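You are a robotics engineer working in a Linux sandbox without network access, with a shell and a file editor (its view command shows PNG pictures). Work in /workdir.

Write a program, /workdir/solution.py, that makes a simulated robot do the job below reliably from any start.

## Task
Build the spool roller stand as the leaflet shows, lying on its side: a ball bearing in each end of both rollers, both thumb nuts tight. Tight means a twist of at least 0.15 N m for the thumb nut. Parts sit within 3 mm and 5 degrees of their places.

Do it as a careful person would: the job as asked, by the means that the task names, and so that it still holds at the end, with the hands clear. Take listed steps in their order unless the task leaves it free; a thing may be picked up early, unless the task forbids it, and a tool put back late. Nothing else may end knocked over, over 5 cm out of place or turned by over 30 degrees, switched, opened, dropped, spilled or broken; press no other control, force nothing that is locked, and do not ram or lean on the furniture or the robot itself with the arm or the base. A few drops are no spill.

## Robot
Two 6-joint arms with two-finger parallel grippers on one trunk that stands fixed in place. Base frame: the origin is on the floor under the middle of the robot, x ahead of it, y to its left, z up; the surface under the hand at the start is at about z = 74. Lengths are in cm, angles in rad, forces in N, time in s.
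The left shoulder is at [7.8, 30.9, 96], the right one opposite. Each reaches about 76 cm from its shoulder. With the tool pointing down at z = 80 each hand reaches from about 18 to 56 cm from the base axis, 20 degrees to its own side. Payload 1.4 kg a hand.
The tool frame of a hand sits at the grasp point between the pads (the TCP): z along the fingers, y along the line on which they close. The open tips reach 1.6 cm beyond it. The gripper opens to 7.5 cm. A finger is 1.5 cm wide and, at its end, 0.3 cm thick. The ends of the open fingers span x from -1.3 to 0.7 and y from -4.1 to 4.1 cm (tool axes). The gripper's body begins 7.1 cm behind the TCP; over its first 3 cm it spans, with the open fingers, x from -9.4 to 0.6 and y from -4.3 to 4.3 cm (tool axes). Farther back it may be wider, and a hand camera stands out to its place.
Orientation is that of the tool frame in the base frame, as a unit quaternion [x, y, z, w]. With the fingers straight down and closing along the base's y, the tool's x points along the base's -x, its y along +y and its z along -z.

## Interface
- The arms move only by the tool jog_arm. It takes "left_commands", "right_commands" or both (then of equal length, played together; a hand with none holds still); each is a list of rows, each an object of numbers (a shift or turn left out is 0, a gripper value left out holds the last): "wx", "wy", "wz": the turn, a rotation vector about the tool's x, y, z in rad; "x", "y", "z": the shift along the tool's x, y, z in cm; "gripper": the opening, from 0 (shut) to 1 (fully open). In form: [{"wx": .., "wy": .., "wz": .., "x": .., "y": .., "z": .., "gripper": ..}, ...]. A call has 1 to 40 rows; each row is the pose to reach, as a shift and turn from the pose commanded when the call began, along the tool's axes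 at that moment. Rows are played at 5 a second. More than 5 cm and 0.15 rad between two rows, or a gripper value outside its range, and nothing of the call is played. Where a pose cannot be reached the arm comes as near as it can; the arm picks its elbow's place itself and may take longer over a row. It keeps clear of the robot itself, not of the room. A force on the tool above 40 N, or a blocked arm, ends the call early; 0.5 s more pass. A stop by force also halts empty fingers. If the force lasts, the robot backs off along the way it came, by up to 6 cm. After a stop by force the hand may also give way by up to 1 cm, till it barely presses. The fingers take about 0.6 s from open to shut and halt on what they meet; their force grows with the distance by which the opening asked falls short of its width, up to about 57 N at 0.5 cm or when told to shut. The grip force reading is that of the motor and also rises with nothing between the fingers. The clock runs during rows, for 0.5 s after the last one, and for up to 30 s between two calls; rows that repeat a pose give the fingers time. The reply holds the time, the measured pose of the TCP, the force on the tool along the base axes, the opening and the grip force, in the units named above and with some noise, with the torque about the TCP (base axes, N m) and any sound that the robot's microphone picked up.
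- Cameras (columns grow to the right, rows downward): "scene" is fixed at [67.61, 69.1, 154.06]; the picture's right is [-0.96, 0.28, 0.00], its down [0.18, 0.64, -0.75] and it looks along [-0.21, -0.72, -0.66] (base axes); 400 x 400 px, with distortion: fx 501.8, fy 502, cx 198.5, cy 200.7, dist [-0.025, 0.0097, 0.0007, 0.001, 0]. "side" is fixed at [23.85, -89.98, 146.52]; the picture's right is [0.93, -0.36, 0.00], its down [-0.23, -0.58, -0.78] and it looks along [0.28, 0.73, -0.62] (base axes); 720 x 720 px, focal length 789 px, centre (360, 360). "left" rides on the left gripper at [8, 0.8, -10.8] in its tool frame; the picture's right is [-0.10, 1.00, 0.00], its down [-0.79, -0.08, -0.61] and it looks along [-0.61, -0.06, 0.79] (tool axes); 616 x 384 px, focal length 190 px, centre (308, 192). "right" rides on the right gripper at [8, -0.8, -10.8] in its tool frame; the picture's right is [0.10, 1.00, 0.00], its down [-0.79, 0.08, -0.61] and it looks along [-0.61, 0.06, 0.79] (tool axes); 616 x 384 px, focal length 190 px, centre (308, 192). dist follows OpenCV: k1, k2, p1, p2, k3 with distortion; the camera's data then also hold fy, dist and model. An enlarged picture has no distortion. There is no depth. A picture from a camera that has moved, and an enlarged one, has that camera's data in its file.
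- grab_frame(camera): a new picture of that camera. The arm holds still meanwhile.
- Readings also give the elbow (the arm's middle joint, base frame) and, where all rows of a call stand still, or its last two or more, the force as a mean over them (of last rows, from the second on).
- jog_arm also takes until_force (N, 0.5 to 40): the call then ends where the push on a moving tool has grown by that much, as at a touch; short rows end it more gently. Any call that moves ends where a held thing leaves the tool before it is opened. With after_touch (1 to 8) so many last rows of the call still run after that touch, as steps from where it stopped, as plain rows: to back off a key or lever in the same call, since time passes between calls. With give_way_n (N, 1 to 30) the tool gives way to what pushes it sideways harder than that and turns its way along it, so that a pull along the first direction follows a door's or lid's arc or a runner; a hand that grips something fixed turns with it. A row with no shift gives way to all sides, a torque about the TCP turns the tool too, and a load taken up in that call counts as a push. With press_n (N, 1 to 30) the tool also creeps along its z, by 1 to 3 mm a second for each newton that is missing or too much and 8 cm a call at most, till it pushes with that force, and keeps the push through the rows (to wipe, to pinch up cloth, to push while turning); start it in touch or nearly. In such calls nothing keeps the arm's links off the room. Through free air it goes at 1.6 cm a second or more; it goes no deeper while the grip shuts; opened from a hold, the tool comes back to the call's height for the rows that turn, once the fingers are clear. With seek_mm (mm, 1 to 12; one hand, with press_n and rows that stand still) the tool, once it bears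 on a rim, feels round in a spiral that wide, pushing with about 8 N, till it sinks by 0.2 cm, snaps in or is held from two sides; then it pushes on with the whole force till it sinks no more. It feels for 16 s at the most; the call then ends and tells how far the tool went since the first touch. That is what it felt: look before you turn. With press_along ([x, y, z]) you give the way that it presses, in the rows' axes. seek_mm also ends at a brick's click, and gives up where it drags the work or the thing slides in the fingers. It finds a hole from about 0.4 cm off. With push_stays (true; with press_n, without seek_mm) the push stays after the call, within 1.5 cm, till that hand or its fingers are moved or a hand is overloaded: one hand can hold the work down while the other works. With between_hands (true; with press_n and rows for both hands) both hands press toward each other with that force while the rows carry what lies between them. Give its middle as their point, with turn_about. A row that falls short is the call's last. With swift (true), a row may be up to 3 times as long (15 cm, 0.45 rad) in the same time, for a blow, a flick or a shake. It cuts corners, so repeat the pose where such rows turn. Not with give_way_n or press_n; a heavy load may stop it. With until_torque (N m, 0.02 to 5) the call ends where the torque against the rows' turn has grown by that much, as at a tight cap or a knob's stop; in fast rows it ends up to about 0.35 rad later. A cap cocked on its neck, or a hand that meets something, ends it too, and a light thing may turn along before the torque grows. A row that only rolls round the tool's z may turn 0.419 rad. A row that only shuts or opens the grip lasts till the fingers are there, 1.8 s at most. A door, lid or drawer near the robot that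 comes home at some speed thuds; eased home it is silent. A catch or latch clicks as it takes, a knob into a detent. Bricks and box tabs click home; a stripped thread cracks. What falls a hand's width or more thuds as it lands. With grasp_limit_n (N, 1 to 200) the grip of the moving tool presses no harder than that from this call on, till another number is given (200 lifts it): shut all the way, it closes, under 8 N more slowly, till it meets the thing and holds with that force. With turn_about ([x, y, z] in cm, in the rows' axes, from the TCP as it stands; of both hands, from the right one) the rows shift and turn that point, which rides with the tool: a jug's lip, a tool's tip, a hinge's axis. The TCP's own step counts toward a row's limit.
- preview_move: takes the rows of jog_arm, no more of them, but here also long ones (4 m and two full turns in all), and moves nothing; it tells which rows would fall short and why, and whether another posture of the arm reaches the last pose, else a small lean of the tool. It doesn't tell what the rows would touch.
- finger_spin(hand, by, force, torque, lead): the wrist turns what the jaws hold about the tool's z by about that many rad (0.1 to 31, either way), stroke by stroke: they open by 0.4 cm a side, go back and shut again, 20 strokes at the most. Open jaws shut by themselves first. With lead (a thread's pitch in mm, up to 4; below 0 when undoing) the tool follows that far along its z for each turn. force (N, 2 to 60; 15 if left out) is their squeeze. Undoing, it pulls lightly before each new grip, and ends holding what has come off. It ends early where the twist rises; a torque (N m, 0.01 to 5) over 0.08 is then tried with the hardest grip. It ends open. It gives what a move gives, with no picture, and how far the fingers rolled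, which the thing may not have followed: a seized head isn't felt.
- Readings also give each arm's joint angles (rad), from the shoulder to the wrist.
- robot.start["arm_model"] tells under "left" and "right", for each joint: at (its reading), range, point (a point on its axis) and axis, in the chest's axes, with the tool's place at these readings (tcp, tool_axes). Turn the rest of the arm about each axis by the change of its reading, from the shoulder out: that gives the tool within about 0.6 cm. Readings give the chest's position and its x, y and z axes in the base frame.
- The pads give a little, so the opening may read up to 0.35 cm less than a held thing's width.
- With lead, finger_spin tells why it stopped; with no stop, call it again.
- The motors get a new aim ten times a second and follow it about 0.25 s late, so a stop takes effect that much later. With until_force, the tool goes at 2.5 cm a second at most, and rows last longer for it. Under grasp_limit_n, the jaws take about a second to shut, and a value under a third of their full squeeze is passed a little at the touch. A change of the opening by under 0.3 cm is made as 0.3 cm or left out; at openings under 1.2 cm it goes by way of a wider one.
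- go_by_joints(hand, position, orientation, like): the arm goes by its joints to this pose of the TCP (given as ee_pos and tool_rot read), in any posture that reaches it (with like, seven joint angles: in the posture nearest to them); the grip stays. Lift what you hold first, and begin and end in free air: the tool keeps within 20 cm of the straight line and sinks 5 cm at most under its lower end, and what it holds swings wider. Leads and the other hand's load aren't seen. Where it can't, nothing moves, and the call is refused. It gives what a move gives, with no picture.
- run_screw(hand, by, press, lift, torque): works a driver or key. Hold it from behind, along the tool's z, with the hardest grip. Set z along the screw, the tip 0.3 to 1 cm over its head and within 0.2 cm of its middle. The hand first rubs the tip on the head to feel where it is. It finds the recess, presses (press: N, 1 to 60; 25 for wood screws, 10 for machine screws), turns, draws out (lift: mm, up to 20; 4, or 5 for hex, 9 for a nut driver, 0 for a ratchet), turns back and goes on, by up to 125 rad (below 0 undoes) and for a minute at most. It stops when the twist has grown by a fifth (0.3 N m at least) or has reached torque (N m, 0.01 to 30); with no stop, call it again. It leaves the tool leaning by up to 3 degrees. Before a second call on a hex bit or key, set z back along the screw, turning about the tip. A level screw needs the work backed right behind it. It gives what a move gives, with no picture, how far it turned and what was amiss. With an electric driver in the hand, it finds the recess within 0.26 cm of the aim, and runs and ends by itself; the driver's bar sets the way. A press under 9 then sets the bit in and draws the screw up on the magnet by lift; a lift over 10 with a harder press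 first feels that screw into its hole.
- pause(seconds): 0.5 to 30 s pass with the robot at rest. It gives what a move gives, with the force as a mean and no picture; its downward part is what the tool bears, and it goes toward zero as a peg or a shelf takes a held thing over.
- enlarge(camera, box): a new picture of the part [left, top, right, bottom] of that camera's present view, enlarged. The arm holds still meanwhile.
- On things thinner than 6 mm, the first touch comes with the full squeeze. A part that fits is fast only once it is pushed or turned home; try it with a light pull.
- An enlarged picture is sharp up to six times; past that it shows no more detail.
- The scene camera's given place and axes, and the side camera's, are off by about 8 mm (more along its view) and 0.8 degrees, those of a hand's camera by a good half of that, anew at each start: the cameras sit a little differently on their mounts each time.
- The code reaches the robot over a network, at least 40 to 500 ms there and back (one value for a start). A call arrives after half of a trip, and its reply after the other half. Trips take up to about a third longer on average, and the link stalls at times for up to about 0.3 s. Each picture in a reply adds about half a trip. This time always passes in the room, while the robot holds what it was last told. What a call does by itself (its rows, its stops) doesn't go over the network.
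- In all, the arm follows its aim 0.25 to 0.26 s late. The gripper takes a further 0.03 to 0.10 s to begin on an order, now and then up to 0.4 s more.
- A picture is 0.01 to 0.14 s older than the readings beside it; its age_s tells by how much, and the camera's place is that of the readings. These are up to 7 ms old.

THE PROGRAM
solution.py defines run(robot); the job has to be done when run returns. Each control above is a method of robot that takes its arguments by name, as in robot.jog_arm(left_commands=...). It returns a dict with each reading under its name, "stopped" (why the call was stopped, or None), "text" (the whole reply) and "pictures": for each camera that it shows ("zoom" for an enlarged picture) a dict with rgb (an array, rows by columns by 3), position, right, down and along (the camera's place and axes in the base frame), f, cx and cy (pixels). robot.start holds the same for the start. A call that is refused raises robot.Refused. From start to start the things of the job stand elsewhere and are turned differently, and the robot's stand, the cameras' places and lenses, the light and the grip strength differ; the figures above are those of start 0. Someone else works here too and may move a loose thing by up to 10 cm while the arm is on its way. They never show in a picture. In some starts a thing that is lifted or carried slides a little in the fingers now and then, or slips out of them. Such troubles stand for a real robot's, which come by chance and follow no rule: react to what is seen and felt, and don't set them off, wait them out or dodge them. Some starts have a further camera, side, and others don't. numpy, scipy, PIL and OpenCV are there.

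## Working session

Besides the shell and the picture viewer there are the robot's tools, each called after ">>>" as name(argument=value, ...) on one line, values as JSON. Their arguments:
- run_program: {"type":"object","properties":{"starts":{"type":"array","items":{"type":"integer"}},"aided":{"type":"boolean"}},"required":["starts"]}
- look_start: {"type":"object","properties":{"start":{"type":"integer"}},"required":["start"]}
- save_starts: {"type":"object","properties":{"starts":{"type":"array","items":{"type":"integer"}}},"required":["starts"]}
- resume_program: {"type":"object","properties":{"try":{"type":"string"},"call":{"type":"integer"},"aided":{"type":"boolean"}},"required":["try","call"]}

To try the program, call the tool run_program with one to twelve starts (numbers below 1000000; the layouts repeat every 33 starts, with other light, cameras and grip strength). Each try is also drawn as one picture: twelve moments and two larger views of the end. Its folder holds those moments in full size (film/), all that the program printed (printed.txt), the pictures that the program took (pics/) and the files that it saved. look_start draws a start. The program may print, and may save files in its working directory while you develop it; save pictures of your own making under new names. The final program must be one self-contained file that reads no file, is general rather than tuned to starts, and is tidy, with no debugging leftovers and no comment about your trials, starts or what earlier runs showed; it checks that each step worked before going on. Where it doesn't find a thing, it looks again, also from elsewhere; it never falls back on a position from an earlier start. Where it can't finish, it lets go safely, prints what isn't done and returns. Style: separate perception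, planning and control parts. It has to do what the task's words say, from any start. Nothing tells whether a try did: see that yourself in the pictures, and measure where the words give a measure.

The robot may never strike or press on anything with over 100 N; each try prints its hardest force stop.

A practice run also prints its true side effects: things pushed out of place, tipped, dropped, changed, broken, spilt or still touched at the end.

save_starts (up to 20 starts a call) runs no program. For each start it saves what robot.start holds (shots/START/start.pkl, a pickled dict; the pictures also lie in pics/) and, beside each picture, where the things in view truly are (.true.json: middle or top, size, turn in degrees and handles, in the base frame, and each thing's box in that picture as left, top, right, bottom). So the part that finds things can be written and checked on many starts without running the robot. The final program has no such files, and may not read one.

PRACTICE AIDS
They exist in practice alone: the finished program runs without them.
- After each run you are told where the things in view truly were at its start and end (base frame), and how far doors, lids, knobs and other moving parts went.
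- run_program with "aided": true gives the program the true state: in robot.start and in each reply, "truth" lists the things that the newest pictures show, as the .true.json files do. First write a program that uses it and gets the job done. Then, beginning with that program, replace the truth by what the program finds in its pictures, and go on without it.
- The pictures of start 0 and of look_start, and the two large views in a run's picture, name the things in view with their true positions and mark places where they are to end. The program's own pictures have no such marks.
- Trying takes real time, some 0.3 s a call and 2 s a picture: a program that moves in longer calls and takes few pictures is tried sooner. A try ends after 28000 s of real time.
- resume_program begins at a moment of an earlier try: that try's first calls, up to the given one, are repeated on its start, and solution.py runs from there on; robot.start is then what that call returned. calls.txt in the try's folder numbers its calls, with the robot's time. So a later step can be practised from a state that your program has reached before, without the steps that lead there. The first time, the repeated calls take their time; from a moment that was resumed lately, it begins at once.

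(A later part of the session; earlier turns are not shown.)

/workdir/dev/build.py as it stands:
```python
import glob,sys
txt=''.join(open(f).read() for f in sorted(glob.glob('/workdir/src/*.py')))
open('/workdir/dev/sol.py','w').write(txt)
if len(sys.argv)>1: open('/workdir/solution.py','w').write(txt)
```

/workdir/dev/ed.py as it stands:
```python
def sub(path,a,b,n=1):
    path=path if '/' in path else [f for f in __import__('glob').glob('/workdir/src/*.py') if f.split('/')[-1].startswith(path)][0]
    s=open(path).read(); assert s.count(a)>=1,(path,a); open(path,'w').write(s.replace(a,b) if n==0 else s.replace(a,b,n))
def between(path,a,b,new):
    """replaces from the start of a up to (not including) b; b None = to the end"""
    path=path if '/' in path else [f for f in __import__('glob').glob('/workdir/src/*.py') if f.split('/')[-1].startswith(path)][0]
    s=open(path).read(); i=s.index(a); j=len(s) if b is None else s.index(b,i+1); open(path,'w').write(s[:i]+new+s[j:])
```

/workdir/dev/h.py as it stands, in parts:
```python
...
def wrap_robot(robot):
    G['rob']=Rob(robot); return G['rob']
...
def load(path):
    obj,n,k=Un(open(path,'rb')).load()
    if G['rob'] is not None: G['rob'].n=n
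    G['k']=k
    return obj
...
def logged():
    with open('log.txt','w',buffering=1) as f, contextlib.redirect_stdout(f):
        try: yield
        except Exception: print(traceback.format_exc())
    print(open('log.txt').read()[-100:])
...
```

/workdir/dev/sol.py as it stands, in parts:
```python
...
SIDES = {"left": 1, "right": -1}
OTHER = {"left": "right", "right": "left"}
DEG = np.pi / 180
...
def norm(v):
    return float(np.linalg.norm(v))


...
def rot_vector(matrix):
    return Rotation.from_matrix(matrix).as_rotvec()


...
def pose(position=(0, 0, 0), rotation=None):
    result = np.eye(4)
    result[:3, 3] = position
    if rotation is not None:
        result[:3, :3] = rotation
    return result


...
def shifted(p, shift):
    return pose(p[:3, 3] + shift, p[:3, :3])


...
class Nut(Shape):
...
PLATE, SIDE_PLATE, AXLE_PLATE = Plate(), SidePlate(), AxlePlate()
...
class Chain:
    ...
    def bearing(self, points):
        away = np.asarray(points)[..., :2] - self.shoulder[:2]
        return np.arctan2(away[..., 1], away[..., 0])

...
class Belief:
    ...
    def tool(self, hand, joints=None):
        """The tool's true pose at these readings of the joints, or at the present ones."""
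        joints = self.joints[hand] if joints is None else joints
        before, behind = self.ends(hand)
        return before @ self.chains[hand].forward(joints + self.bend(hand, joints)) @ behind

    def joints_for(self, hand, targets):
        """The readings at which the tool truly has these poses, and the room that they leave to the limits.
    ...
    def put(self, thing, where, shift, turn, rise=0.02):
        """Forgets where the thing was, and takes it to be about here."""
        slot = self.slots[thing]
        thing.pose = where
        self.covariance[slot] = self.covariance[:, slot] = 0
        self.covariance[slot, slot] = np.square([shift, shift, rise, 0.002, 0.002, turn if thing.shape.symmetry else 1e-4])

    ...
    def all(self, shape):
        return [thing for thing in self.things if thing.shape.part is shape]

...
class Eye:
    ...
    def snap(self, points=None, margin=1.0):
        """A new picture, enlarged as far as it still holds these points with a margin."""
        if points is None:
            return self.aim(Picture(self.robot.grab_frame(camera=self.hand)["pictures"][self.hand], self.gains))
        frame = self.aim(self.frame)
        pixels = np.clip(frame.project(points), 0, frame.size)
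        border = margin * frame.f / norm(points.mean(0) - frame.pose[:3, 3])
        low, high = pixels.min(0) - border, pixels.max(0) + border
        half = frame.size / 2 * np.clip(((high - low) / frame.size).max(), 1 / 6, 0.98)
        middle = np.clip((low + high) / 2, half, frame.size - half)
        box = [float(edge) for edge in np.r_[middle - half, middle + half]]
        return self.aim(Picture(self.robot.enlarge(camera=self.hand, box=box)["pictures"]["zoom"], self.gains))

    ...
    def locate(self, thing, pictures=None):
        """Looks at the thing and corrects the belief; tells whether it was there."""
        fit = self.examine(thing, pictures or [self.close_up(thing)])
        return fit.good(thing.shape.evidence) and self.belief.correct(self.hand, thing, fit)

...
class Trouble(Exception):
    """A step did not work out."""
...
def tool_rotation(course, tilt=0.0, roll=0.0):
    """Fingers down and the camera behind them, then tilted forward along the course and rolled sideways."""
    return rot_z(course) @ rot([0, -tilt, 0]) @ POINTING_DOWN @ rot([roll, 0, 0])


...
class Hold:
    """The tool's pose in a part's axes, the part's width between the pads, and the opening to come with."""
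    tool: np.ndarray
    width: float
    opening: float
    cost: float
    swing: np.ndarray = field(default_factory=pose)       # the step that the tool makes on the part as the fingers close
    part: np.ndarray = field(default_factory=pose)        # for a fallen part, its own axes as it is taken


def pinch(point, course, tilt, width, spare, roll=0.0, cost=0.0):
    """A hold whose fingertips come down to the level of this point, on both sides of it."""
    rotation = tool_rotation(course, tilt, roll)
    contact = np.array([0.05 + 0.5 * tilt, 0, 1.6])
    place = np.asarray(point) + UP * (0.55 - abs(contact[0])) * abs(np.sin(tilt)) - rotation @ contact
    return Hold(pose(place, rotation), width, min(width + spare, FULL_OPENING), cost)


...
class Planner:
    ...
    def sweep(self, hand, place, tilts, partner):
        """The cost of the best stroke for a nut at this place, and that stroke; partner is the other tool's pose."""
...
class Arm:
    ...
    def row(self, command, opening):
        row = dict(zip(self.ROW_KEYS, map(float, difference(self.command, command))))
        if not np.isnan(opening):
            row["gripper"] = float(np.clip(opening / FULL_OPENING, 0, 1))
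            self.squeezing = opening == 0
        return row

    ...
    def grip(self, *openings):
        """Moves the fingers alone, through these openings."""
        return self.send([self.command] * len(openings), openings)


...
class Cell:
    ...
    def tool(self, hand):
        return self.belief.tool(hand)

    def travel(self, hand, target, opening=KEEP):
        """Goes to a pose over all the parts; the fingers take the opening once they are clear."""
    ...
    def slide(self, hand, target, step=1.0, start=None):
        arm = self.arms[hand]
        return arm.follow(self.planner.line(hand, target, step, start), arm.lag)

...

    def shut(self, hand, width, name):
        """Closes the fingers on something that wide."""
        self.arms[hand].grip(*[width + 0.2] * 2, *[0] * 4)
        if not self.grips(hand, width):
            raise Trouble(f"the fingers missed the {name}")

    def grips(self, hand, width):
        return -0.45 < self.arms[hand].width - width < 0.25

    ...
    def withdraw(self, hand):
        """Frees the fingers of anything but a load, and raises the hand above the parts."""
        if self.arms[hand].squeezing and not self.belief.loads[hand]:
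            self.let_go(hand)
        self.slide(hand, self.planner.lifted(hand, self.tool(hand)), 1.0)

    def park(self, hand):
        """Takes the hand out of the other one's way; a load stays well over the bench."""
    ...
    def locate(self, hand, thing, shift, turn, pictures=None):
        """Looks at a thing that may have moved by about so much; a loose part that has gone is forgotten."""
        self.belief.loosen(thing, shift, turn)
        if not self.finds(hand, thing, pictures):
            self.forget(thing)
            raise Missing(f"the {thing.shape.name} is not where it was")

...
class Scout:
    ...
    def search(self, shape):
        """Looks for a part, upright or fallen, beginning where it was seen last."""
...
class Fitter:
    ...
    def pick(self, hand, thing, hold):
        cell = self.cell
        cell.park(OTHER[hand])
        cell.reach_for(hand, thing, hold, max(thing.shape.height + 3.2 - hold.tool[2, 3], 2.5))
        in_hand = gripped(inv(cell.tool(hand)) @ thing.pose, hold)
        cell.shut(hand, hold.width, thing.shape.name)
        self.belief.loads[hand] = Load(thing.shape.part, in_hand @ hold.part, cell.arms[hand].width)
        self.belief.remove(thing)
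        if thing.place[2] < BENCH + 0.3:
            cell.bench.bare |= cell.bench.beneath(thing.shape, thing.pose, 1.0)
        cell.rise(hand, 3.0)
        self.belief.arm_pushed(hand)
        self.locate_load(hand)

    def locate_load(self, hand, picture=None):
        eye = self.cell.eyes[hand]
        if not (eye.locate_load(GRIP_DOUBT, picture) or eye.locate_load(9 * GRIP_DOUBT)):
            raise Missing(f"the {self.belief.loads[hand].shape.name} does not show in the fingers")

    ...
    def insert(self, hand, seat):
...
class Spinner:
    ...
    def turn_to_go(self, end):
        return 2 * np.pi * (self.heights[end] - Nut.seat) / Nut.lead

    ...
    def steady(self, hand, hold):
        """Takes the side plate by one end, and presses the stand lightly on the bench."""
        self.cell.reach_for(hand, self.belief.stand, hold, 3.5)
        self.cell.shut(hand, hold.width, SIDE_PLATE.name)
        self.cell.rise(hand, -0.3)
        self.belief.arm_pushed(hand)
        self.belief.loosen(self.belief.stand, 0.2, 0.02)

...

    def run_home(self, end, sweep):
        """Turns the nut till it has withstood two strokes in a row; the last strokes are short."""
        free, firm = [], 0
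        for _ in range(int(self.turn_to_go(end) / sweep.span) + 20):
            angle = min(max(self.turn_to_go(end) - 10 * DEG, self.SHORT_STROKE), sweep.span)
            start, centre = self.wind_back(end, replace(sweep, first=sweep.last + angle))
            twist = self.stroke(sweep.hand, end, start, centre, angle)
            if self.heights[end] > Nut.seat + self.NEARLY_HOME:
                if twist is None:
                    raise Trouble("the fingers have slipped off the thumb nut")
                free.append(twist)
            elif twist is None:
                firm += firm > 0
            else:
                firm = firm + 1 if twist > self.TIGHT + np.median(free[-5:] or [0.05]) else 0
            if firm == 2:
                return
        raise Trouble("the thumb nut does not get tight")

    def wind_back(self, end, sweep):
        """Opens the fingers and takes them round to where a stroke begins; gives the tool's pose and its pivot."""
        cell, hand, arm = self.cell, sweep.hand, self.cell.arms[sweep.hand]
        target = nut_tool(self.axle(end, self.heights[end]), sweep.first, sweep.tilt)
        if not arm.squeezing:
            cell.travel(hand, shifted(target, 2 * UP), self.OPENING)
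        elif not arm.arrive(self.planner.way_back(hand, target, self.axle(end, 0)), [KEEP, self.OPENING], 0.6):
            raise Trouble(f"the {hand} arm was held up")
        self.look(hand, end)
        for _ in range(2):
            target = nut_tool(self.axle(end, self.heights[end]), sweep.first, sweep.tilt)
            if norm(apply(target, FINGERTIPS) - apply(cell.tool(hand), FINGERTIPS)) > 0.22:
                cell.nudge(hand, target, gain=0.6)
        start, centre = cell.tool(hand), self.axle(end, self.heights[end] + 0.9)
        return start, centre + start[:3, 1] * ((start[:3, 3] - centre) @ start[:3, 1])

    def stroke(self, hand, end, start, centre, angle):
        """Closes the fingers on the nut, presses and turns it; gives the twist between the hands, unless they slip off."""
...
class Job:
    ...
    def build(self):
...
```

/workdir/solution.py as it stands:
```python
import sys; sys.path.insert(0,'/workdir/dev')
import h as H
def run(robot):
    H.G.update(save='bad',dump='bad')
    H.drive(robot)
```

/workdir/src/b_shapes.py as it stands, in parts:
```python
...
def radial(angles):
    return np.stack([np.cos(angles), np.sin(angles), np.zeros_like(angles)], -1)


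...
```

```bash
cd /workdir; cat > /tmp/e4.py <<'E'
import sys; sys.path.insert(0,'/workdir/dev')
from ed import sub, between
between('h_','    def shut(','    def grips(','''    def shut(self, hand, width):
        """Closes the fingers; tells whether they have met something that wide."""
        self.arms[hand].grip(*[width + 0.2] * 2, *[0] * 4)
        return self.grips(hand, width)

''')
sub('k_','''        self.cell.shut(hand, hold.width, SIDE_PLATE.name)
''','''        if not self.cell.shut(hand, hold.width):
            raise Trouble("the fingers missed the stand")
''')
sub('j_','''        cell.shut(hand, hold.width, thing.shape.name)
''','''        if not cell.shut(hand, hold.width):
            if hold.askew and cell.arms[hand].width > hold.width:
                self.draw_nearer(hand, thing)
            raise Trouble(f"the fingers missed the {thing.shape.name}")
''')
sub('j_','''    def locate_load(self, hand, picture=None):''','''    def draw_nearer(self, hand, thing):
        """Pulls a far part that has jammed askew in the fingers to where it can be taken more squarely."""
        shift = -3.0 * radial(self.belief.chains[hand].bearing(thing.place))
        self.cell.slide(hand, shifted(self.cell.tool(hand), shift), 0.4)
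        self.belief.put(thing, shifted(thing.pose, shift), 1.0, 0.15, 0.1)
        self.cell.withdraw(hand)
        self.cell.locate(hand, thing, 0, 0)

    def locate_load(self, hand, picture=None):''')
sub('f_','''its own axes as it is taken

''','''its own axes as it is taken

    @property
    def askew(self):
        return norm(rot_vector(self.swing[:3, :3])) > DEG

''')
between('k_','    def run_home(','    def wind_back(','''    def run_home(self, end, sweep):
        """Turns the nut till it has withstood two strokes in a row, or more if they were weak; the last ones are short."""
        free, firm = [], []
        for _ in range(int(self.turn_to_go(end) / sweep.span) + 20):
            angle = min(max(self.turn_to_go(end) - 10 * DEG, self.SHORT_STROKE), sweep.span)
            start, centre = self.wind_back(end, replace(sweep, first=sweep.last + angle))
            twist = self.stroke(sweep.hand, end, start, centre, angle)
            if self.heights[end] > Nut.seat + self.NEARLY_HOME:
                if twist is None:
                    raise Trouble("the fingers have slipped off the thumb nut")
                free.append(twist)
            elif twist is None:
                firm += firm[-1:]
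            else:
                excess = twist - np.median(free[-5:] or [0.05])
                firm = firm + [excess] if excess > self.TIGHT else []
            if len(firm) >= 2 and sum(firm) > 4 * self.TIGHT:
                return
        raise Trouble("the thumb nut does not get tight")

''')
E
python3 /tmp/e4.py && python3 dev/build.py; cp solution.py dev/stub.py; grep -n "twist" runs/031_start14/log.txt | cut -c1-70 | awk '{print $8,$9}' | tr '\n' ' '
```

```text
twist 0.03 twist 0.02 twist 0.0 twist 0.02 twist 0.01 twist 0.01 twist 0.03 twist -0.02 twist -0.04 twist 0.01 twist -0.0 twist 0.02 twist -0.01 twist 0.0 twist 0.03 twist 0.25 twist 0.26 twist 0.02 twist 0.03 twist 0.01 twist 0.04 twist 0.04 twist 0.05 twist 0.06 twist 0.07 twist 0.06 twist 0.09 twist 0.04 twist 0.09 twist 0.11 twist 0.09 twist 0.22 twist 0.36 twist 0.42 
```

```bash
cd /workdir; cat > /tmp/e5.py <<'E'
import sys; sys.path.insert(0,'/workdir/dev')
from ed import sub, between
sub('k_','TIGHT = 0.18 ','TIGHT = 0.15 ')
sub('k_','sum(firm) > 4 * self.TIGHT','sum(firm) > 5 * self.TIGHT')
E
python3 /tmp/e5.py && python3 dev/build.py x; python3 -c "import ast;ast.parse(open('solution.py').read())"; wc solution.py
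```

```text
  2638  14582 128602 solution.py
```

>>> run_program(starts=[100,101,102])

```text
start 100: the program ran to its end; ended at 1196 s after 447 calls; force stops 0; side effects: none; picture: runs/032_start100/film.png
truly, at the start (base frame, cm): axle plate middle [45.8, -1.2, 79.0], turned 13.0 degrees; ball bearing middle [32.3, 25.4, 75.9], turned -72.0 degrees; flanged roller middle [48.7, 15.5, 77.7], turned -127.0 degrees; ball bearing middle [35.5, 15.5, 75.9], turned -72.0 degrees; ball bearing middle [33.9, 20.5, 75.9], turned -72.0 degrees; flanged roller middle [57.1, 20.7, 77.7], turned -55.0 degrees; ball bearing middle [37.1, 10.6, 75.9], turned -72.0 degrees; cross brace middle [41.7, -41.1, 79.0], turned -100.0 degrees; side plate middle [43.8, -15.6, 75.6], turned -88.0 degrees; thumb nut middle [53.2, -10.9, 74.7], turned -5.0 degrees; thumb nut middle [27.9, -13.6, 74.7], turned 0.0 degrees; peg board middle [34.7, 18.0, 75.1], turned -72.0 degrees; plate rest middle [43.8, -15.6, 74.6], turned -88.0 degrees; brace holder middle [41.7, -41.1, 74.6], turned -100.0 degrees
truly, at the end (base frame, cm): axle plate middle [35.9, -3.8, 79.0], turned 81.0 degrees; ball bearing middle [35.0, -8.9, 82.1], turned -136.0 degrees; flanged roller middle [35.1, -8.9, 78.7], turned -165.0 degrees; ball bearing middle [36.7, 1.4, 82.1], turned -75.0 degrees; ball bearing middle [36.7, 1.4, 75.3], turned -84.0 degrees; flanged roller middle [36.7, 1.3, 78.7], turned -117.0 degrees; ball bearing middle [35.0, -8.9, 75.3], turned -74.0 degrees; cross brace middle [35.9, -3.8, 78.6], turned -99.0 degrees; side plate middle [35.9, -3.8, 82.9], turned -99.0 degrees; thumb nut middle [35.0, -8.9, 84.0], turned 84.0 degrees; thumb nut middle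 [27.9, -13.6, 74.7], turned 0.0 degrees; brace holder middle [41.8, -41.2, 74.6], turned -100.0 degrees; peg board middle [34.9, 17.9, 75.1], turned -72.0 degrees; plate rest middle [43.8, -15.6, 74.6], turned -88.0 degrees
Stopped because the left arm did not get to its place. Not done: fastening a thumb nut.

start 101: the program ran to its end; ended at 1285 s after 489 calls; force stops 0; side effects: none; picture: runs/032_start101/film.png
truly, at the start (base frame, cm): axle plate middle [57.0, 27.1, 79.0], turned 0.0 degrees; ball bearing middle [33.9, 22.4, 75.9], turned -75.0 degrees; flanged roller middle [61.6, 2.8, 77.7], turned -108.0 degrees; ball bearing middle [36.6, 12.4, 75.9], turned -75.0 degrees; ball bearing middle [35.2, 17.4, 75.9], turned -75.0 degrees; flanged roller middle [45.1, 32.5, 77.7], turned -6.0 degrees; ball bearing middle [38.0, 7.4, 75.9], turned -75.0 degrees; cross brace middle [59.8, -38.9, 79.0], turned -119.0 degrees; side plate middle [56.0, -22.9, 75.6], turned -73.0 degrees; thumb nut middle [55.4, -6.3, 74.7], turned -71.0 degrees; thumb nut middle [38.4, -40.2, 74.7], turned -88.0 degrees; peg board middle [35.9, 14.9, 75.1], turned -75.0 degrees; plate rest middle [56.0, -22.9, 74.6], turned -73.0 degrees
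truly, at the end (base frame, cm): axle plate middle [37.2, -7.0, 79.0], turned -94.0 degrees; ball bearing middle [37.6, -1.8, 82.1], turned -93.0 degrees; flanged roller middle [36.8, -12.1, 78.7], turned -67.0 degrees; ball bearing middle [36.8, -12.2, 75.3], turned -56.0 degrees; ball bearing middle [37.5, -1.8, 75.3], turned -84.0 degrees; flanged roller middle [37.6, -1.8, 78.7], turned -63.0 degrees; ball bearing middle [36.8, -12.2, 82.1], turned -64.0 degrees; cross brace middle [37.2, -7.0, 78.6], turned -94.0 degrees; side plate middle [37.2, -7.0, 82.9], turned 87.0 degrees; thumb nut middle [37.5, -1.8, 84.0], turned -3.0 degrees; thumb nut middle [36.9, -12.1, 84.0], turned 40.0 degrees; peg board middle [36.2, 15.4, 75.1], turned -74.0 degrees; brace holder middle [60.2, -38.9, 74.6], turned -118.0 degrees

start 102: the program ran to its end; ended at 1387 s after 510 calls; force stops 0; side effects: none; picture: runs/032_start102/film.png
truly, at the start (base frame, cm): axle plate middle [53.2, 7.8, 79.0], turned 81.0 degrees; ball bearing middle [47.6, 35.5, 75.9], turned -58.0 degrees; flanged roller middle [38.9, 28.8, 77.7], turned -164.0 degrees; ball bearing middle [53.1, 26.7, 75.9], turned -58.0 degrees; ball bearing middle [50.4, 31.1, 75.9], turned -58.0 degrees; flanged roller middle [39.5, 44.9, 77.7], turned 55.0 degrees; ball bearing middle [55.9, 22.3, 75.9], turned -58.0 degrees; cross brace middle [40.3, -16.7, 79.0], turned -87.0 degrees; side plate middle [51.0, -10.0, 75.6], turned -109.0 degrees; thumb nut middle [62.2, -8.2, 74.7], turned -56.0 degrees; thumb nut middle [38.4, 9.9, 74.7], turned 40.0 degrees; brace holder middle [40.3, -16.7, 74.6], turned -87.0 degrees; peg board middle [51.7, 28.9, 75.1], turned -58.0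 degrees; plate rest middle [51.0, -10.0, 74.6], turned -109.0 degrees
truly, at the end (base frame, cm): axle plate middle [39.1, -3.2, 79.0], turned 90.0 degrees; ball bearing middle [39.1, 2.0, 75.3], turned -146.0 degrees; flanged roller middle [39.1, 2.0, 78.7], turned 139.0 degrees; ball bearing middle [39.1, 2.0, 82.1], turned -130.0 degrees; ball bearing middle [39.1, -8.4, 82.1], turned -111.0 degrees; flanged roller middle [39.2, -8.4, 78.7], turned -31.0 degrees; ball bearing middle [39.1, -8.4, 75.3], turned -93.0 degrees; cross brace middle [39.1, -3.2, 78.6], turned -90.0 degrees; side plate middle [39.1, -3.2, 82.9], turned -90.0 degrees; thumb nut middle [39.1, 2.0, 84.0], turned 96.0 degrees; thumb nut middle [39.1, -8.4, 84.0], turned -178.0 degrees; brace holder middle [40.4, -16.7, 74.6], turned -87.0 degrees; peg board middle [52.1, 28.9, 75.1], turned -58.0 degrees
```

```bash
cd /workdir; ls runs/032_start100; sed -n '345,447p' runs/032_start100/calls.txt | tr '\n' ';' | sed 's/ s / /g; s/jog_arm/J/g; s/enlarge/E/g; s/grab_frame/G/g'; ls runs/032_start100/film
```

```text
calls.txt
film
film.png
pics
printed.txt
solution.py
345 823.4 J;346 828.5 J;347 828.6 E;348 832.8 J;349 834.6 J;350 836.0 J;351 842.9 J;352 844.7 J;353 847.1 J;354 860.7 J;355 860.8 G;356 863.4 J;357 866.4 J;358 869.6 J;359 871.8 J;360 872.8 J;361 881.5 J;362 882.3 J;363 889.6 J;364 889.7 G;365 889.8 E;366 902.8 J;367 911.5 J;368 912.3 J;369 912.4 G;370 915.0 J;371 918.0 J;372 921.1 J;373 923.3 J;374 924.3 J;375 933.0 J;376 933.8 J;377 941.1 J;378 941.2 G;379 941.4 E;380 954.3 J;381 963.0 J;382 963.8 J;383 963.9 G;384 966.4 J;385 969.5 J;386 972.6 J;387 974.8 J;388 975.8 J;389 984.4 J;390 985.4 J;391 988.9 J;392 996.1 J;393 996.2 G;394 996.4 E;395 1008.8 J;396 1017.5 J;397 1018.3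 J;398 1018.4 G;399 1020.9 J;400 1024.1 J;401 1027.1 J;402 1029.6 J;403 1030.7 J;404 1039.3 J;405 1040.4 J;406 1047.6 J;407 1047.7 G;408 1047.9 E;409 1062.4 J;410 1071.1 J;411 1071.9 J;412 1072.0 G;413 1074.6 J;414 1077.7 J;415 1080.8 J;416 1083.0 J;417 1084.0 J;418 1092.7 J;419 1093.5 J;420 1100.7 J;421 1100.8 G;422 1101.0 E;423 1113.3 J;424 1122.0 J;425 1122.8 J;426 1122.9 G;427 1125.5 J;428 1128.6 J;429 1131.6 J;430 1134.0 J;431 1135.1 J;432 1143.7 J;433 1144.7 J;434 1152.0 J;435 1152.1 G;436 1152.3 E;437 1164.9 J;438 1173.6 J;439 1174.4 J;440 1174.5 G;441 1177.1 J;442 1180.1 J;443 1183.2 J;444 1185.6 J;445 1186.7 J;446 1195.4 J;447 1196.4 J;00_0s.png
01_39s.png
02_89s.png
03_134s.png
04_204s.png
05_293s.png
06_373s.png
07_521s.png
08_730s.png
09_911s.png
10_1071s.png
11_1196s.png
```

View /workdir/runs/032_start100/film.png

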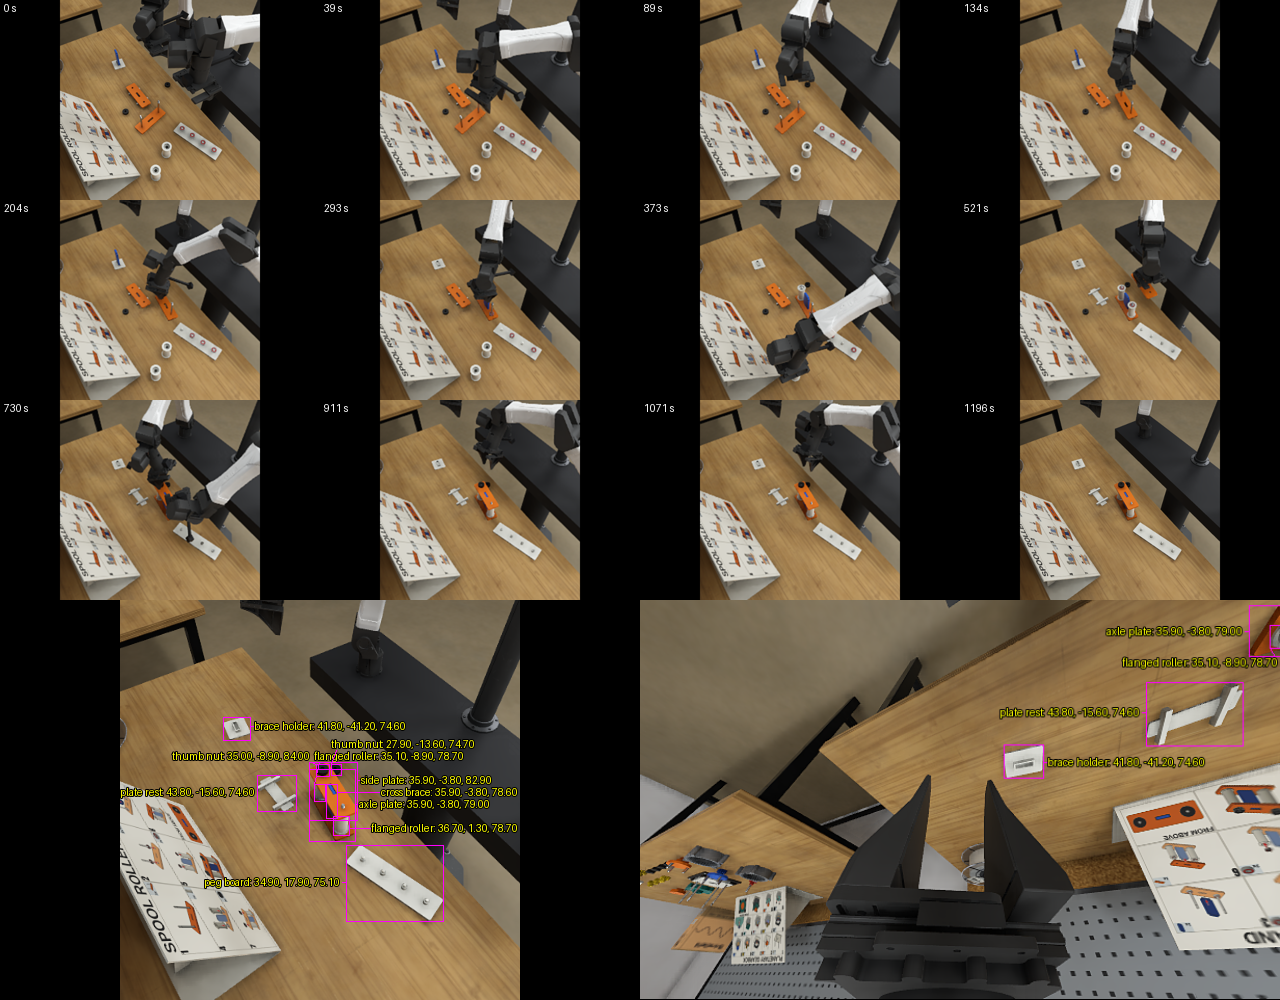

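```bash
cd /workdir; cat > solution.py <<'E'
import sys; sys.path.insert(0,'/workdir/dev')
import h as H, sol as S, numpy as np, re
def run(robot):
  with H.logged():
    rob=H.wrap_robot(robot); job=S.Job(rob); c=job.cell; b=job.belief
    c.park('right'); arm=c.arms['left']
    c.travel('left',S.pose((36,0,95),S.tool_rotation(-50*S.DEG,20*S.DEG)))
    seen=set()
    for x,y in ((28,-14),(24,-14),(24,-6),(22,2),(28,-22),(33,-20),(33,-28),(22,12),(20,22),(20,34)):
      for tilt in (0,20,40):
        cs=np.arange(-180,181,20); T=np.array([S.pinch((x,y,74.3),k*S.DEG,tilt*S.DEG,0,0).tool for k in cs])
        ok=b.joints_for('left',T)[1]>0.04
        if not ok.any(): print(x,y,tilt,'none'); continue
        rows=[arm.row(t,np.nan) for t in T[ok]]
        try: t=robot.preview_move(left_commands=rows)['text']
        except robot.Refused as e: t='REFUSED '+str(e)
        print(x,y,tilt,cs[ok].tolist(),t[:600].replace('\n',' | '))
E
```

```text
(no output)
```

>>> run_program(starts=[100])

```text
start 100: the program ran to its end; ended at 15 s after 28 calls; force stops 0; side effects: none; picture: runs/033_start100/film.png
truly, at the start (base frame, cm): axle plate middle [45.8, -1.2, 79.0], turned 13.0 degrees; ball bearing middle [32.3, 25.4, 75.9], turned -72.0 degrees; flanged roller middle [48.7, 15.5, 77.7], turned -127.0 degrees; ball bearing middle [35.5, 15.5, 75.9], turned -72.0 degrees; ball bearing middle [33.9, 20.5, 75.9], turned -72.0 degrees; flanged roller middle [57.1, 20.7, 77.7], turned -55.0 degrees; ball bearing middle [37.1, 10.6, 75.9], turned -72.0 degrees; cross brace middle [41.7, -41.1, 79.0], turned -100.0 degrees; side plate middle [43.8, -15.6, 75.6], turned -88.0 degrees; thumb nut middle [53.2, -10.9, 74.7], turned -5.0 degrees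; thumb nut middle [27.9, -13.6, 74.7], turned 0.0 degrees; peg board middle [34.7, 18.0, 75.1], turned -72.0 degrees; plate rest middle [43.8, -15.6, 74.6], turned -88.0 degrees; brace holder middle [41.7, -41.1, 74.6], turned -100.0 degrees
truly, at the end (base frame, cm): axle plate middle [45.8, -1.2, 79.0], turned 13.0 degrees; ball bearing middle [32.3, 25.4, 75.9], turned -72.0 degrees; flanged roller middle [48.7, 15.5, 77.7], turned -127.0 degrees; ball bearing middle [35.5, 15.5, 75.9], turned -72.0 degrees; ball bearing middle [33.9, 20.5, 75.9], turned -72.0 degrees; flanged roller middle [57.1, 20.7, 77.7], turned -55.0 degrees; ball bearing middle [37.1, 10.6, 75.9], turned -72.0 degrees; cross brace middle [41.7, -41.1, 79.0], turned -100.0 degrees; side plate middle [43.8, -15.6, 75.6], turned -88.0 degrees; thumb nut middle [53.2, -10.9, 74.7], turned -5.0 degrees; thumb nut middle [27.9, -13.6, 74.7], turned 0.0 degrees; plate rest middle [43.8, -15.6, 74.6], turned -88.0 degrees; peg board middle [34.7, 18.0, 75.1], turned -72.0 degrees; brace holder middle [41.7, -41.1, 74.6], turned -100.0 degrees; leaflet middle [72.7, -3.0, 87.3], turned -87.0 degrees
the robot's body; short by 13.0 cm and 0.122 rad; no clear posture reaches the last pose from here)
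```

```bash
cd /workdir; cut -c1-520 runs/033_start100/log.txt
```

```text
28 -14 0 [-180, -160, -140, -120, -20, 0, 20, 40, 180] every row is in reach
28 -14 20 [-160, -140, -120, -100, -80, -60, -40, -20, 0, 20, 40] left hand would fall short: row 8, 9, 10, 11 (row 8: the arm would meet the robot's body; short by 0.1 cm and 0.262 rad; no clear posture reaches the last pose from here; it does with the tool turned by [-0.175, 0.192, 0.0] rad about the base axes)
28 -14 40 [-160, -140, -120, -100, -80, -60, -40, -20, 0, 20] left hand would fall short: row 7, 8, 9, 10 (row 7: the arm would meet the robot's body; short by 0.1 cm and 0.087 rad; no clear posture reaches the last pose from here)
24 -14 0 [-180, -160, -140, -120, -100, -80, -60, -40, -20, 0, 20, 40, 180] left hand would fall short: row 1, 2, 3, 4, 5, 6, 7, 8, 9, 10, 11, 12, 13 (row 1: the arm would meet the robot's body; short by 6.7 cm and 0.593 rad; no clear posture reaches the last pose from here; it does with the tool turned by [-0.367, 0.367, 0.0] rad about the base axes)
24 -14 20 [-180, -160, -140, -120, -100, -80, -60, -40, -20, 0, 20, 40, 180] left hand would fall short: row 2, 3, 4, 5, 6, 7, 8, 9, 10, 11, 12, 13 (row 2: the arm would meet the robot's body; short by 0.0 cm and 0.192 rad; another posture of the arm reaches the last pose)
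24 -14 40 [-160, -140, -120, -100, -80, -60, -40, -20, 0, 20] left hand would fall short: row 6, 7, 8, 9, 10 (row 6: the arm would meet the robot's body; short by 0.1 cm and 0.209 rad; no clear posture reaches the last pose from here)
24 -6 0 [-180, -160, -140, -120, -100, -80, -60, -40, -20, 0, 20, 40, 180] left hand would fall short: row 1, 2, 3, 4, 5, 6, 7, 8, 9, 10, 11, 12, 13 (row 1: the arm would meet the robot's body; short by 5.9 cm and 0.593 rad; no clear posture reaches the last pose from here; it does with the tool turned by [0.367, 0.367, 0.0] rad about the base axes)
24 -6 20 [-160, -140, -120, -100, -80, -60, -40, -20, 0, 20, 40] left hand would fall short: row 1, 2, 3, 4, 5, 6, 7, 8, 9, 10, 11 (row 1: the arm would meet the robot's body; short by 2.1 cm and 0.192 rad; no clear posture reaches the last pose from here; it does with the tool turned by [-0.332, 0.401, 0.0] rad about the base axes)
24 -6 40 [-160, -140, -120, -100, -80, -60, -40, -20, 0, 20] left hand would fall short: row 6, 7, 8, 9, 10 (row 6: the arm would meet the robot's body; short by 0.1 cm and 0.209 rad; no clear posture reaches the last pose from here)
22 2 0 [-180, -160, -140, -120, -100, -80, -60, -40, -20, 0, 20, 40, 60, 180] left hand would fall short: row 1, 2, 3, 4, 5, 6, 7, 8, 9, 10, 11, 12, 13, 14 (row 1: the arm would meet the robot's body; short by 6.6 cm and 0.646 rad; no clear posture reaches the last pose from here)
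22 2 20 [-160, -140, -120, -100, -80, -60, -40, -20, 0, 20, 40] left hand would fall short: row 1, 2, 3, 4, 5, 6, 7, 8, 9, 10, 11 (row 1: the arm would meet the robot's body; short by 3.5 cm and 0.297 rad; no clear posture reaches the last pose from here; it does with the tool turned by [-0.332, 0.401, 0.0] rad about the base axes)
22 2 40 [-140, -120, -100, -80, -60, -40, -20, 0, 20] left hand would fall short: row 1, 2, 3, 4, 5, 6, 7, 8, 9 (row 1: the arm would meet the robot's body; short by 0.7 cm and 0.052 rad; no clear posture reaches the last pose from here)
28 -22 0 none
28 -22 20 [-100, -80, -60, -40] every row is in reach
28 -22 40 [-120, -100, -80, -60, -40, -20, 0] left hand would fall short: row 5, 6, 7 (row 5: the arm would meet the robot's body; short by 0.1 cm and 0.087 rad; no clear posture reaches the last pose from here)
33 -20 0 none
33 -20 20 [-80, -60, -40] every row is in reach
33 -20 40 [-120, -100, -80, -60, -40, -20, 0] every row is in reach
33 -28 0 none
33 -28 20 none
33 -28 40 [-80, -60, -40] every row is in reach
22 12 0 [-160, -140, -120, -100, -80, -60, -40, -20, 0, 20, 40, 60] left hand would fall short: row 1, 2, 3, 4, 5, 6, 7, 8, 9, 10, 11, 12 (row 1: the arm would meet the robot's body; short by 7.2 cm and 0.541 rad; another posture of the arm reaches the last pose)
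22 12 20 [-140, -120, -100, -80, -60, -40, -20, 0, 20, 40, 60] left hand would fall short: row 1, 2, 3, 4, 5, 6, 7, 8, 9, 10, 11 (row 1: the arm would meet the robot's body; short by 4.0 cm and 0.244 rad; no clear posture reaches the last pose from here; it does with the tool turned by [-0.07, 0.244, 0.07] rad about the base axes)
22 12 40 [-140, -120, -100, -80, -60, -40, -20, 0, 20, 40] left hand would fall short: row 1, 2, 3, 4, 5, 6, 7, 8, 9, 10 (row 1: the arm would meet the robot's body; short by 0.7 cm and 0.035 rad; no clear posture reaches the last pose from here)
20 22 0 [-140, -120, -100, -80, -60, -40, -20, 0, 20, 40, 60, 80, 100] left hand would fall short: row 1, 2, 3, 4, 5, 6, 7, 8, 9, 10, 11, 12, 13 (row 1: the arm would meet the robot's body; short by 9.4 cm and 0.454 rad; no clear posture reaches the last pose from here)
20 22 20 [-120, -100, -80, -60, -40, -20, 0, 20, 40, 60] left hand would fall short: row 1, 2, 3, 4, 5, 6, 7, 8, 9, 10 (row 1: the arm would meet the robot's body; short by 6.6 cm and 0.244 rad; no clear posture reaches the last pose from here)
20 22 40 [-100, -80, 20, 40] left hand would fall short: row 1, 2, 3, 4 (row 1: the arm would meet the robot's body; short by 5.1 cm and 0.14 rad; no clear posture reaches the last pose from here)
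20 34 0 [-100, -80, -60, -40, -20, 0, 20, 40, 60, 80, 100, 120, 140] left hand would fall short: row 1, 2, 3, 4, 5, 6, 7, 8, 9, 10, 11, 12, 13 (row 1: the arm would meet the robot's body; short by 7.9 cm and 0.175 rad; no clear posture reaches the last pose from here)
20 34 20 [-80, -60, -40, -20, 40, 60, 80, 100, 120] left hand would fall short: row 1, 2, 3, 4, 5, 6, 7, 8, 9 (row 1: the arm would meet the robot's body; short by 8.8 cm and 0.105 rad; no clear posture reaches the last pose from here)
20 34 40 [-60, -40, 80] left hand would fall short: row 1, 2, 3 (row 1: the arm would meet the robot's body; short by 13.0 cm and 0.122 rad; no clear posture reaches the last pose from here)
```

```bash
cd /workdir; cat > solution.py <<'E'
import sys; sys.path.insert(0,'/workdir/dev')
import h as H, sol as S, numpy as np, re, pickle
def run(robot):
  with H.logged():
    rob=H.wrap_robot(robot); job=S.Job(rob); c=job.cell; b=job.belief
    rng=np.random.default_rng(int(robot.start['left_ee_pos'][0]*100)); out=[]
    for hand in S.HANDS:
      sd=S.SIDES[hand]
      c.park(S.OTHER[hand]); arm=c.arms[hand]
      c.travel(hand,S.pose((38,sd*15,95),S.tool_rotation(-sd*20*S.DEG,20*S.DEG)))
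      n=0
      while n<220:
        y=sd*rng.uniform(-25,58); z=74+rng.choice([0.5,0.5,2,5,8,12,16,20]); co=rng.uniform(-150,150); ti=rng.choice([-30,0,0,10,20,30,40,55])
        xs=np.arange(38,14,-.6); T=np.array([S.pinch((x,y,z),co*S.DEG,ti*S.DEG,0,0).tool for x in xs])
        J,room=b.joints_for(hand,T); ok=room>0.04
        if ok.sum()<12: continue
        i=ok.argmax(); j=i+(np.argmin(ok[i:]) if not ok[i:].all() else len(ok)-i)
        if j-i<8: continue
        rows=[arm.row(t,np.nan) for t in T[i:j]]
        try: t=robot.preview_move(**{hand+'_commands':rows})['text']
        except robot.Refused as e: t='REFUSED '+str(e)
        out.append((hand,y,z,co,ti,xs[i:j],T[i:j],J[i:j],t)); n+=1
    pickle.dump(out,open('prev.pkl','wb'))
E
```

```text
(no output)
```

>>> run_program(starts=[100,7])

```text
start 100: the program ran to its end; ended at 75 s after 444 calls; force stops 0; side effects: none; picture: runs/034_start100/film.png
truly, at the start (base frame, cm): axle plate middle [45.8, -1.2, 79.0], turned 13.0 degrees; ball bearing middle [32.3, 25.4, 75.9], turned -72.0 degrees; flanged roller middle [48.7, 15.5, 77.7], turned -127.0 degrees; ball bearing middle [35.5, 15.5, 75.9], turned -72.0 degrees; ball bearing middle [33.9, 20.5, 75.9], turned -72.0 degrees; flanged roller middle [57.1, 20.7, 77.7], turned -55.0 degrees; ball bearing middle [37.1, 10.6, 75.9], turned -72.0 degrees; cross brace middle [41.7, -41.1, 79.0], turned -100.0 degrees; side plate middle [43.8, -15.6, 75.6], turned -88.0 degrees; thumb nut middle [53.2, -10.9, 74.7], turned -5.0 degrees; thumb nut middle [27.9, -13.6, 74.7], turned 0.0 degrees; peg board middle [34.7, 18.0, 75.1], turned -72.0 degrees; plate rest middle [43.8, -15.6, 74.6], turned -88.0 degrees; brace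 holder middle [41.7, -41.1, 74.6], turned -100.0 degrees
truly, at the end (base frame, cm): axle plate middle [45.8, -1.2, 79.0], turned 13.0 degrees; ball bearing middle [32.3, 25.4, 75.9], turned -72.0 degrees; flanged roller middle [48.7, 15.5, 77.7], turned -127.0 degrees; ball bearing middle [35.5, 15.5, 75.9], turned -72.0 degrees; ball bearing middle [33.9, 20.5, 75.9], turned -72.0 degrees; flanged roller middle [57.1, 20.7, 77.7], turned -55.0 degrees; ball bearing middle [37.1, 10.6, 75.9], turned -72.0 degrees; cross brace middle [41.7, -41.1, 79.0], turned -100.0 degrees; side plate middle [43.8, -15.6, 75.6], turned -88.0 degrees; thumb nut middle [53.2, -10.9, 74.7], turned -5.0 degrees; thumb nut middle [27.9, -13.6, 74.7], turned 0.0 degrees; plate rest middle [43.8, -15.6, 74.6], turned -88.0 degrees; brace holder middle [41.7, -41.1, 74.6], turned -100.0 degrees; peg board middle [34.7, 18.0, 75.1], turned -72.0 degrees; leaflet middle [72.7, -3.0, 87.3], turned -87.0 degrees

start 7: the program ran to its end; ended at 166 s after 444 calls; force stops 0; side effects: none; picture: runs/034_start7/film.png
truly, at the start (base frame, cm): axle plate middle [42.7, 3.6, 79.0], turned -98.0 degrees; ball bearing middle [31.5, 29.5, 75.9], turned -88.0 degrees; flanged roller middle [50.8, 8.2, 77.7], turned -83.0 degrees; ball bearing middle [31.8, 19.1, 75.9], turned -88.0 degrees; ball bearing middle [31.7, 24.3, 75.9], turned -88.0 degrees; flanged roller middle [31.7, 40.4, 77.7], turned 83.0 degrees; ball bearing middle [32.0, 13.9, 75.9], turned -88.0 degrees; cross brace middle [31.9, -34.5, 79.0], turned -110.0 degrees; side plate middle [45.1, -14.9, 75.6], turned -71.0 degrees; thumb nut middle [23.7, -32.1, 74.7], turned -74.0 degrees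; thumb nut middle [34.6, -25.0, 74.7], turned -133.0 degrees; peg board middle [31.7, 21.7, 75.1], turned -88.0 degrees; plate rest middle [45.1, -14.9, 74.6], turned -71.0 degrees; brace holder middle [31.9, -34.5, 74.6], turned -110.0 degrees
truly, at the end (base frame, cm): axle plate middle [42.7, 3.6, 79.0], turned -98.0 degrees; ball bearing middle [31.5, 29.5, 75.9], turned -88.0 degrees; flanged roller middle [50.8, 8.2, 77.7], turned -83.0 degrees; ball bearing middle [31.8, 19.1, 75.9], turned -88.0 degrees; ball bearing middle [31.7, 24.3, 75.9], turned -88.0 degrees; flanged roller middle [31.7, 40.4, 77.7], turned 83.0 degrees; ball bearing middle [32.0, 13.9, 75.9], turned -88.0 degrees; cross brace middle [31.9, -34.5, 79.0], turned -110.0 degrees; side plate middle [45.1, -14.9, 75.6], turned -71.0 degrees; thumb nut middle [23.7, -32.1, 74.7], turned -74.0 degrees; thumb nut middle [34.6, -25.0, 74.7], turned -133.0 degrees; plate rest middle [45.1, -14.9, 74.6], turned -71.0 degrees; brace holder middle [31.9, -34.5, 74.6], turned -110.0 degrees; peg board middle [31.7, 21.7, 75.1], turned -88.0 degrees; leaflet middle [70.0, -4.7, 87.3], turned -86.0 degrees
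```

```bash
cd /workdir; cat > /tmp/p.py <<'E'
import pickle,re,collections,numpy as np,glob
for f in sorted(glob.glob('runs/034_*/prev.pkl')):
    D=pickle.load(open(f,'rb')); C=collections.Counter()
    for d in D:
        m=re.search(r'\(row (\d+): ([^;]*)',d[-1]); C[m.group(2) if m else d[-1][:40]]+=1
    print(C)
for d in sorted([d for d in D if d[2]<75 and d[0]=='left'],key=lambda d:(d[4],abs(d[3]))):
    m=re.search(r'\(row (\d+): ([^;]*)',d[-1])
    print('y%.0f z%.1f c%.0f t%.0f'%d[1:5],'%.1f..%.1f'%(d[5][0],d[5][-1]),m and ('%.1f'%d[5][int(m.group(1))-1],m.group(2)[14:]))
E
python3 /tmp/p.py
```

```text
Counter({"the arm would meet the robot's body": 288, 'every row is in reach': 151, 'the arm would meet the other arm': 1})
Counter({"the arm would meet the robot's body": 287, 'every row is in reach': 151, 'the arm would meet the other arm': 2})
y37 z74.5 c4 t-30 38.0..14.6 ('14.6', "meet the robot's body")
y28 z74.5 c4 t-30 38.0..14.6 ('14.6', "meet the robot's body")
y38 z74.5 c-21 t-30 38.0..14.6 ('15.8', "meet the robot's body")
y20 z74.5 c23 t-30 38.0..14.6 ('16.4', "meet the robot's body")
y11 z74.5 c57 t-30 38.0..14.6 ('19.4', "meet the robot's body")
y32 z74.5 c-60 t-30 38.0..14.6 ('20.0', "meet the robot's body")
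y3 z74.5 c-70 t-30 27.8..14.6 ('20.6', "meet the robot's body")
y12 z74.5 c81 t-30 38.0..15.8 ('21.8', "meet the robot's body")
y27 z74.5 c-91 t-30 38.0..14.6 ('22.4', "meet the robot's body")
y8 z74.5 c29 t0 38.0..14.6 ('19.4', "meet the robot's body")
y-4 z74.5 c49 t0 38.0..17.0 ('20.6', "meet the robot's body")
y4 z74.5 c-50 t0 38.0..14.6 ('21.2', "meet the robot's body")
y54 z74.5 c51 t0 38.0..14.6 None
y54 z74.5 c57 t0 38.0..14.6 None
y4 z74.5 c-57 t0 38.0..14.6 ('21.2', "meet the robot's body")
y-15 z74.5 c-74 t0 22.4..14.6 ('22.4', "meet the robot's body")
y43 z74.5 c89 t0 38.0..14.6 ('21.8', "meet the robot's body")
y51 z74.5 c110 t0 38.0..14.6 None
y2 z74.5 c-142 t0 38.0..14.6 ('27.2', "meet the robot's body")
y11 z74.5 c-146 t0 38.0..14.6 ('27.2', "meet the robot's body")
y4 z74.5 c-150 t0 38.0..14.6 ('27.2', "meet the robot's body")
y41 z74.5 c-2 t10 38.0..14.6 ('27.2', "meet the robot's body")
y34 z74.5 c88 t10 38.0..15.8 ('22.4', "meet the robot's body")
y20 z74.5 c-111 t10 38.0..14.6 ('24.2', "meet the robot's body")
y24 z74.5 c6 t20 38.0..18.8 ('30.2', "meet the robot's body")
y44 z74.5 c41 t20 38.0..14.6 ('27.8', "meet the robot's body")
y48 z74.5 c71 t20 38.0..14.6 ('22.4', "meet the robot's body")
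y-22 z74.5 c-110 t20 26.6..14.6 ('23.6', "meet the robot's body")
y22 z74.5 c15 t30 38.0..20.0 ('31.4', "meet the robot's body")
y51 z74.5 c33 t30 38.0..14.6 ('29.0', "meet the robot's body")
y27 z74.5 c46 t30 38.0..18.8 ('27.8', "meet the robot's body")
y11 z74.5 c51 t30 38.0..21.8 ('27.2', "meet the robot's body")
y35 z74.5 c75 t30 38.0..19.4 ('23.0', "meet the robot's body")
y9 z74.5 c-75 t30 38.0..14.6 ('23.0', "meet the robot's body")
y45 z74.5 c90 t30 38.0..15.8 ('22.4', "meet the robot's body")
y1 z74.5 c-126 t30 38.0..14.6 ('23.6', "meet the robot's body")
y29 z74.5 c-37 t40 38.0..26.6 ('29.0', "meet the robot's body")
y41 z74.5 c-41 t40 38.0..18.2 ('23.6', "meet the robot's body")
y39 z74.5 c56 t40 38.0..25.4 ('26.6', "meet the robot's body")
y24 z74.5 c68 t40 38.0..24.8 None
y-11 z74.5 c-96 t40 38.0..14.6 ('22.4', "meet the robot's body")
y-16 z74.5 c-119 t40 38.0..14.6 ('22.4', "meet the robot's body")
y50 z74.5 c-10 t55 38.0..15.8 None
y41 z74.5 c-28 t55 38.0..20.6 ('25.4', "meet the robot's body")
y42 z74.5 c-54 t55 38.0..30.8 None
y16 z74.5 c-81 t55 38.0..22.4 ('23.0', "meet the robot's body")
y-14 z74.5 c-92 t55 38.0..14.6 ('21.8', "meet the robot's body")
y-15 z74.5 c-113 t55 38.0..14.6 ('21.2', "meet the robot's body")
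```

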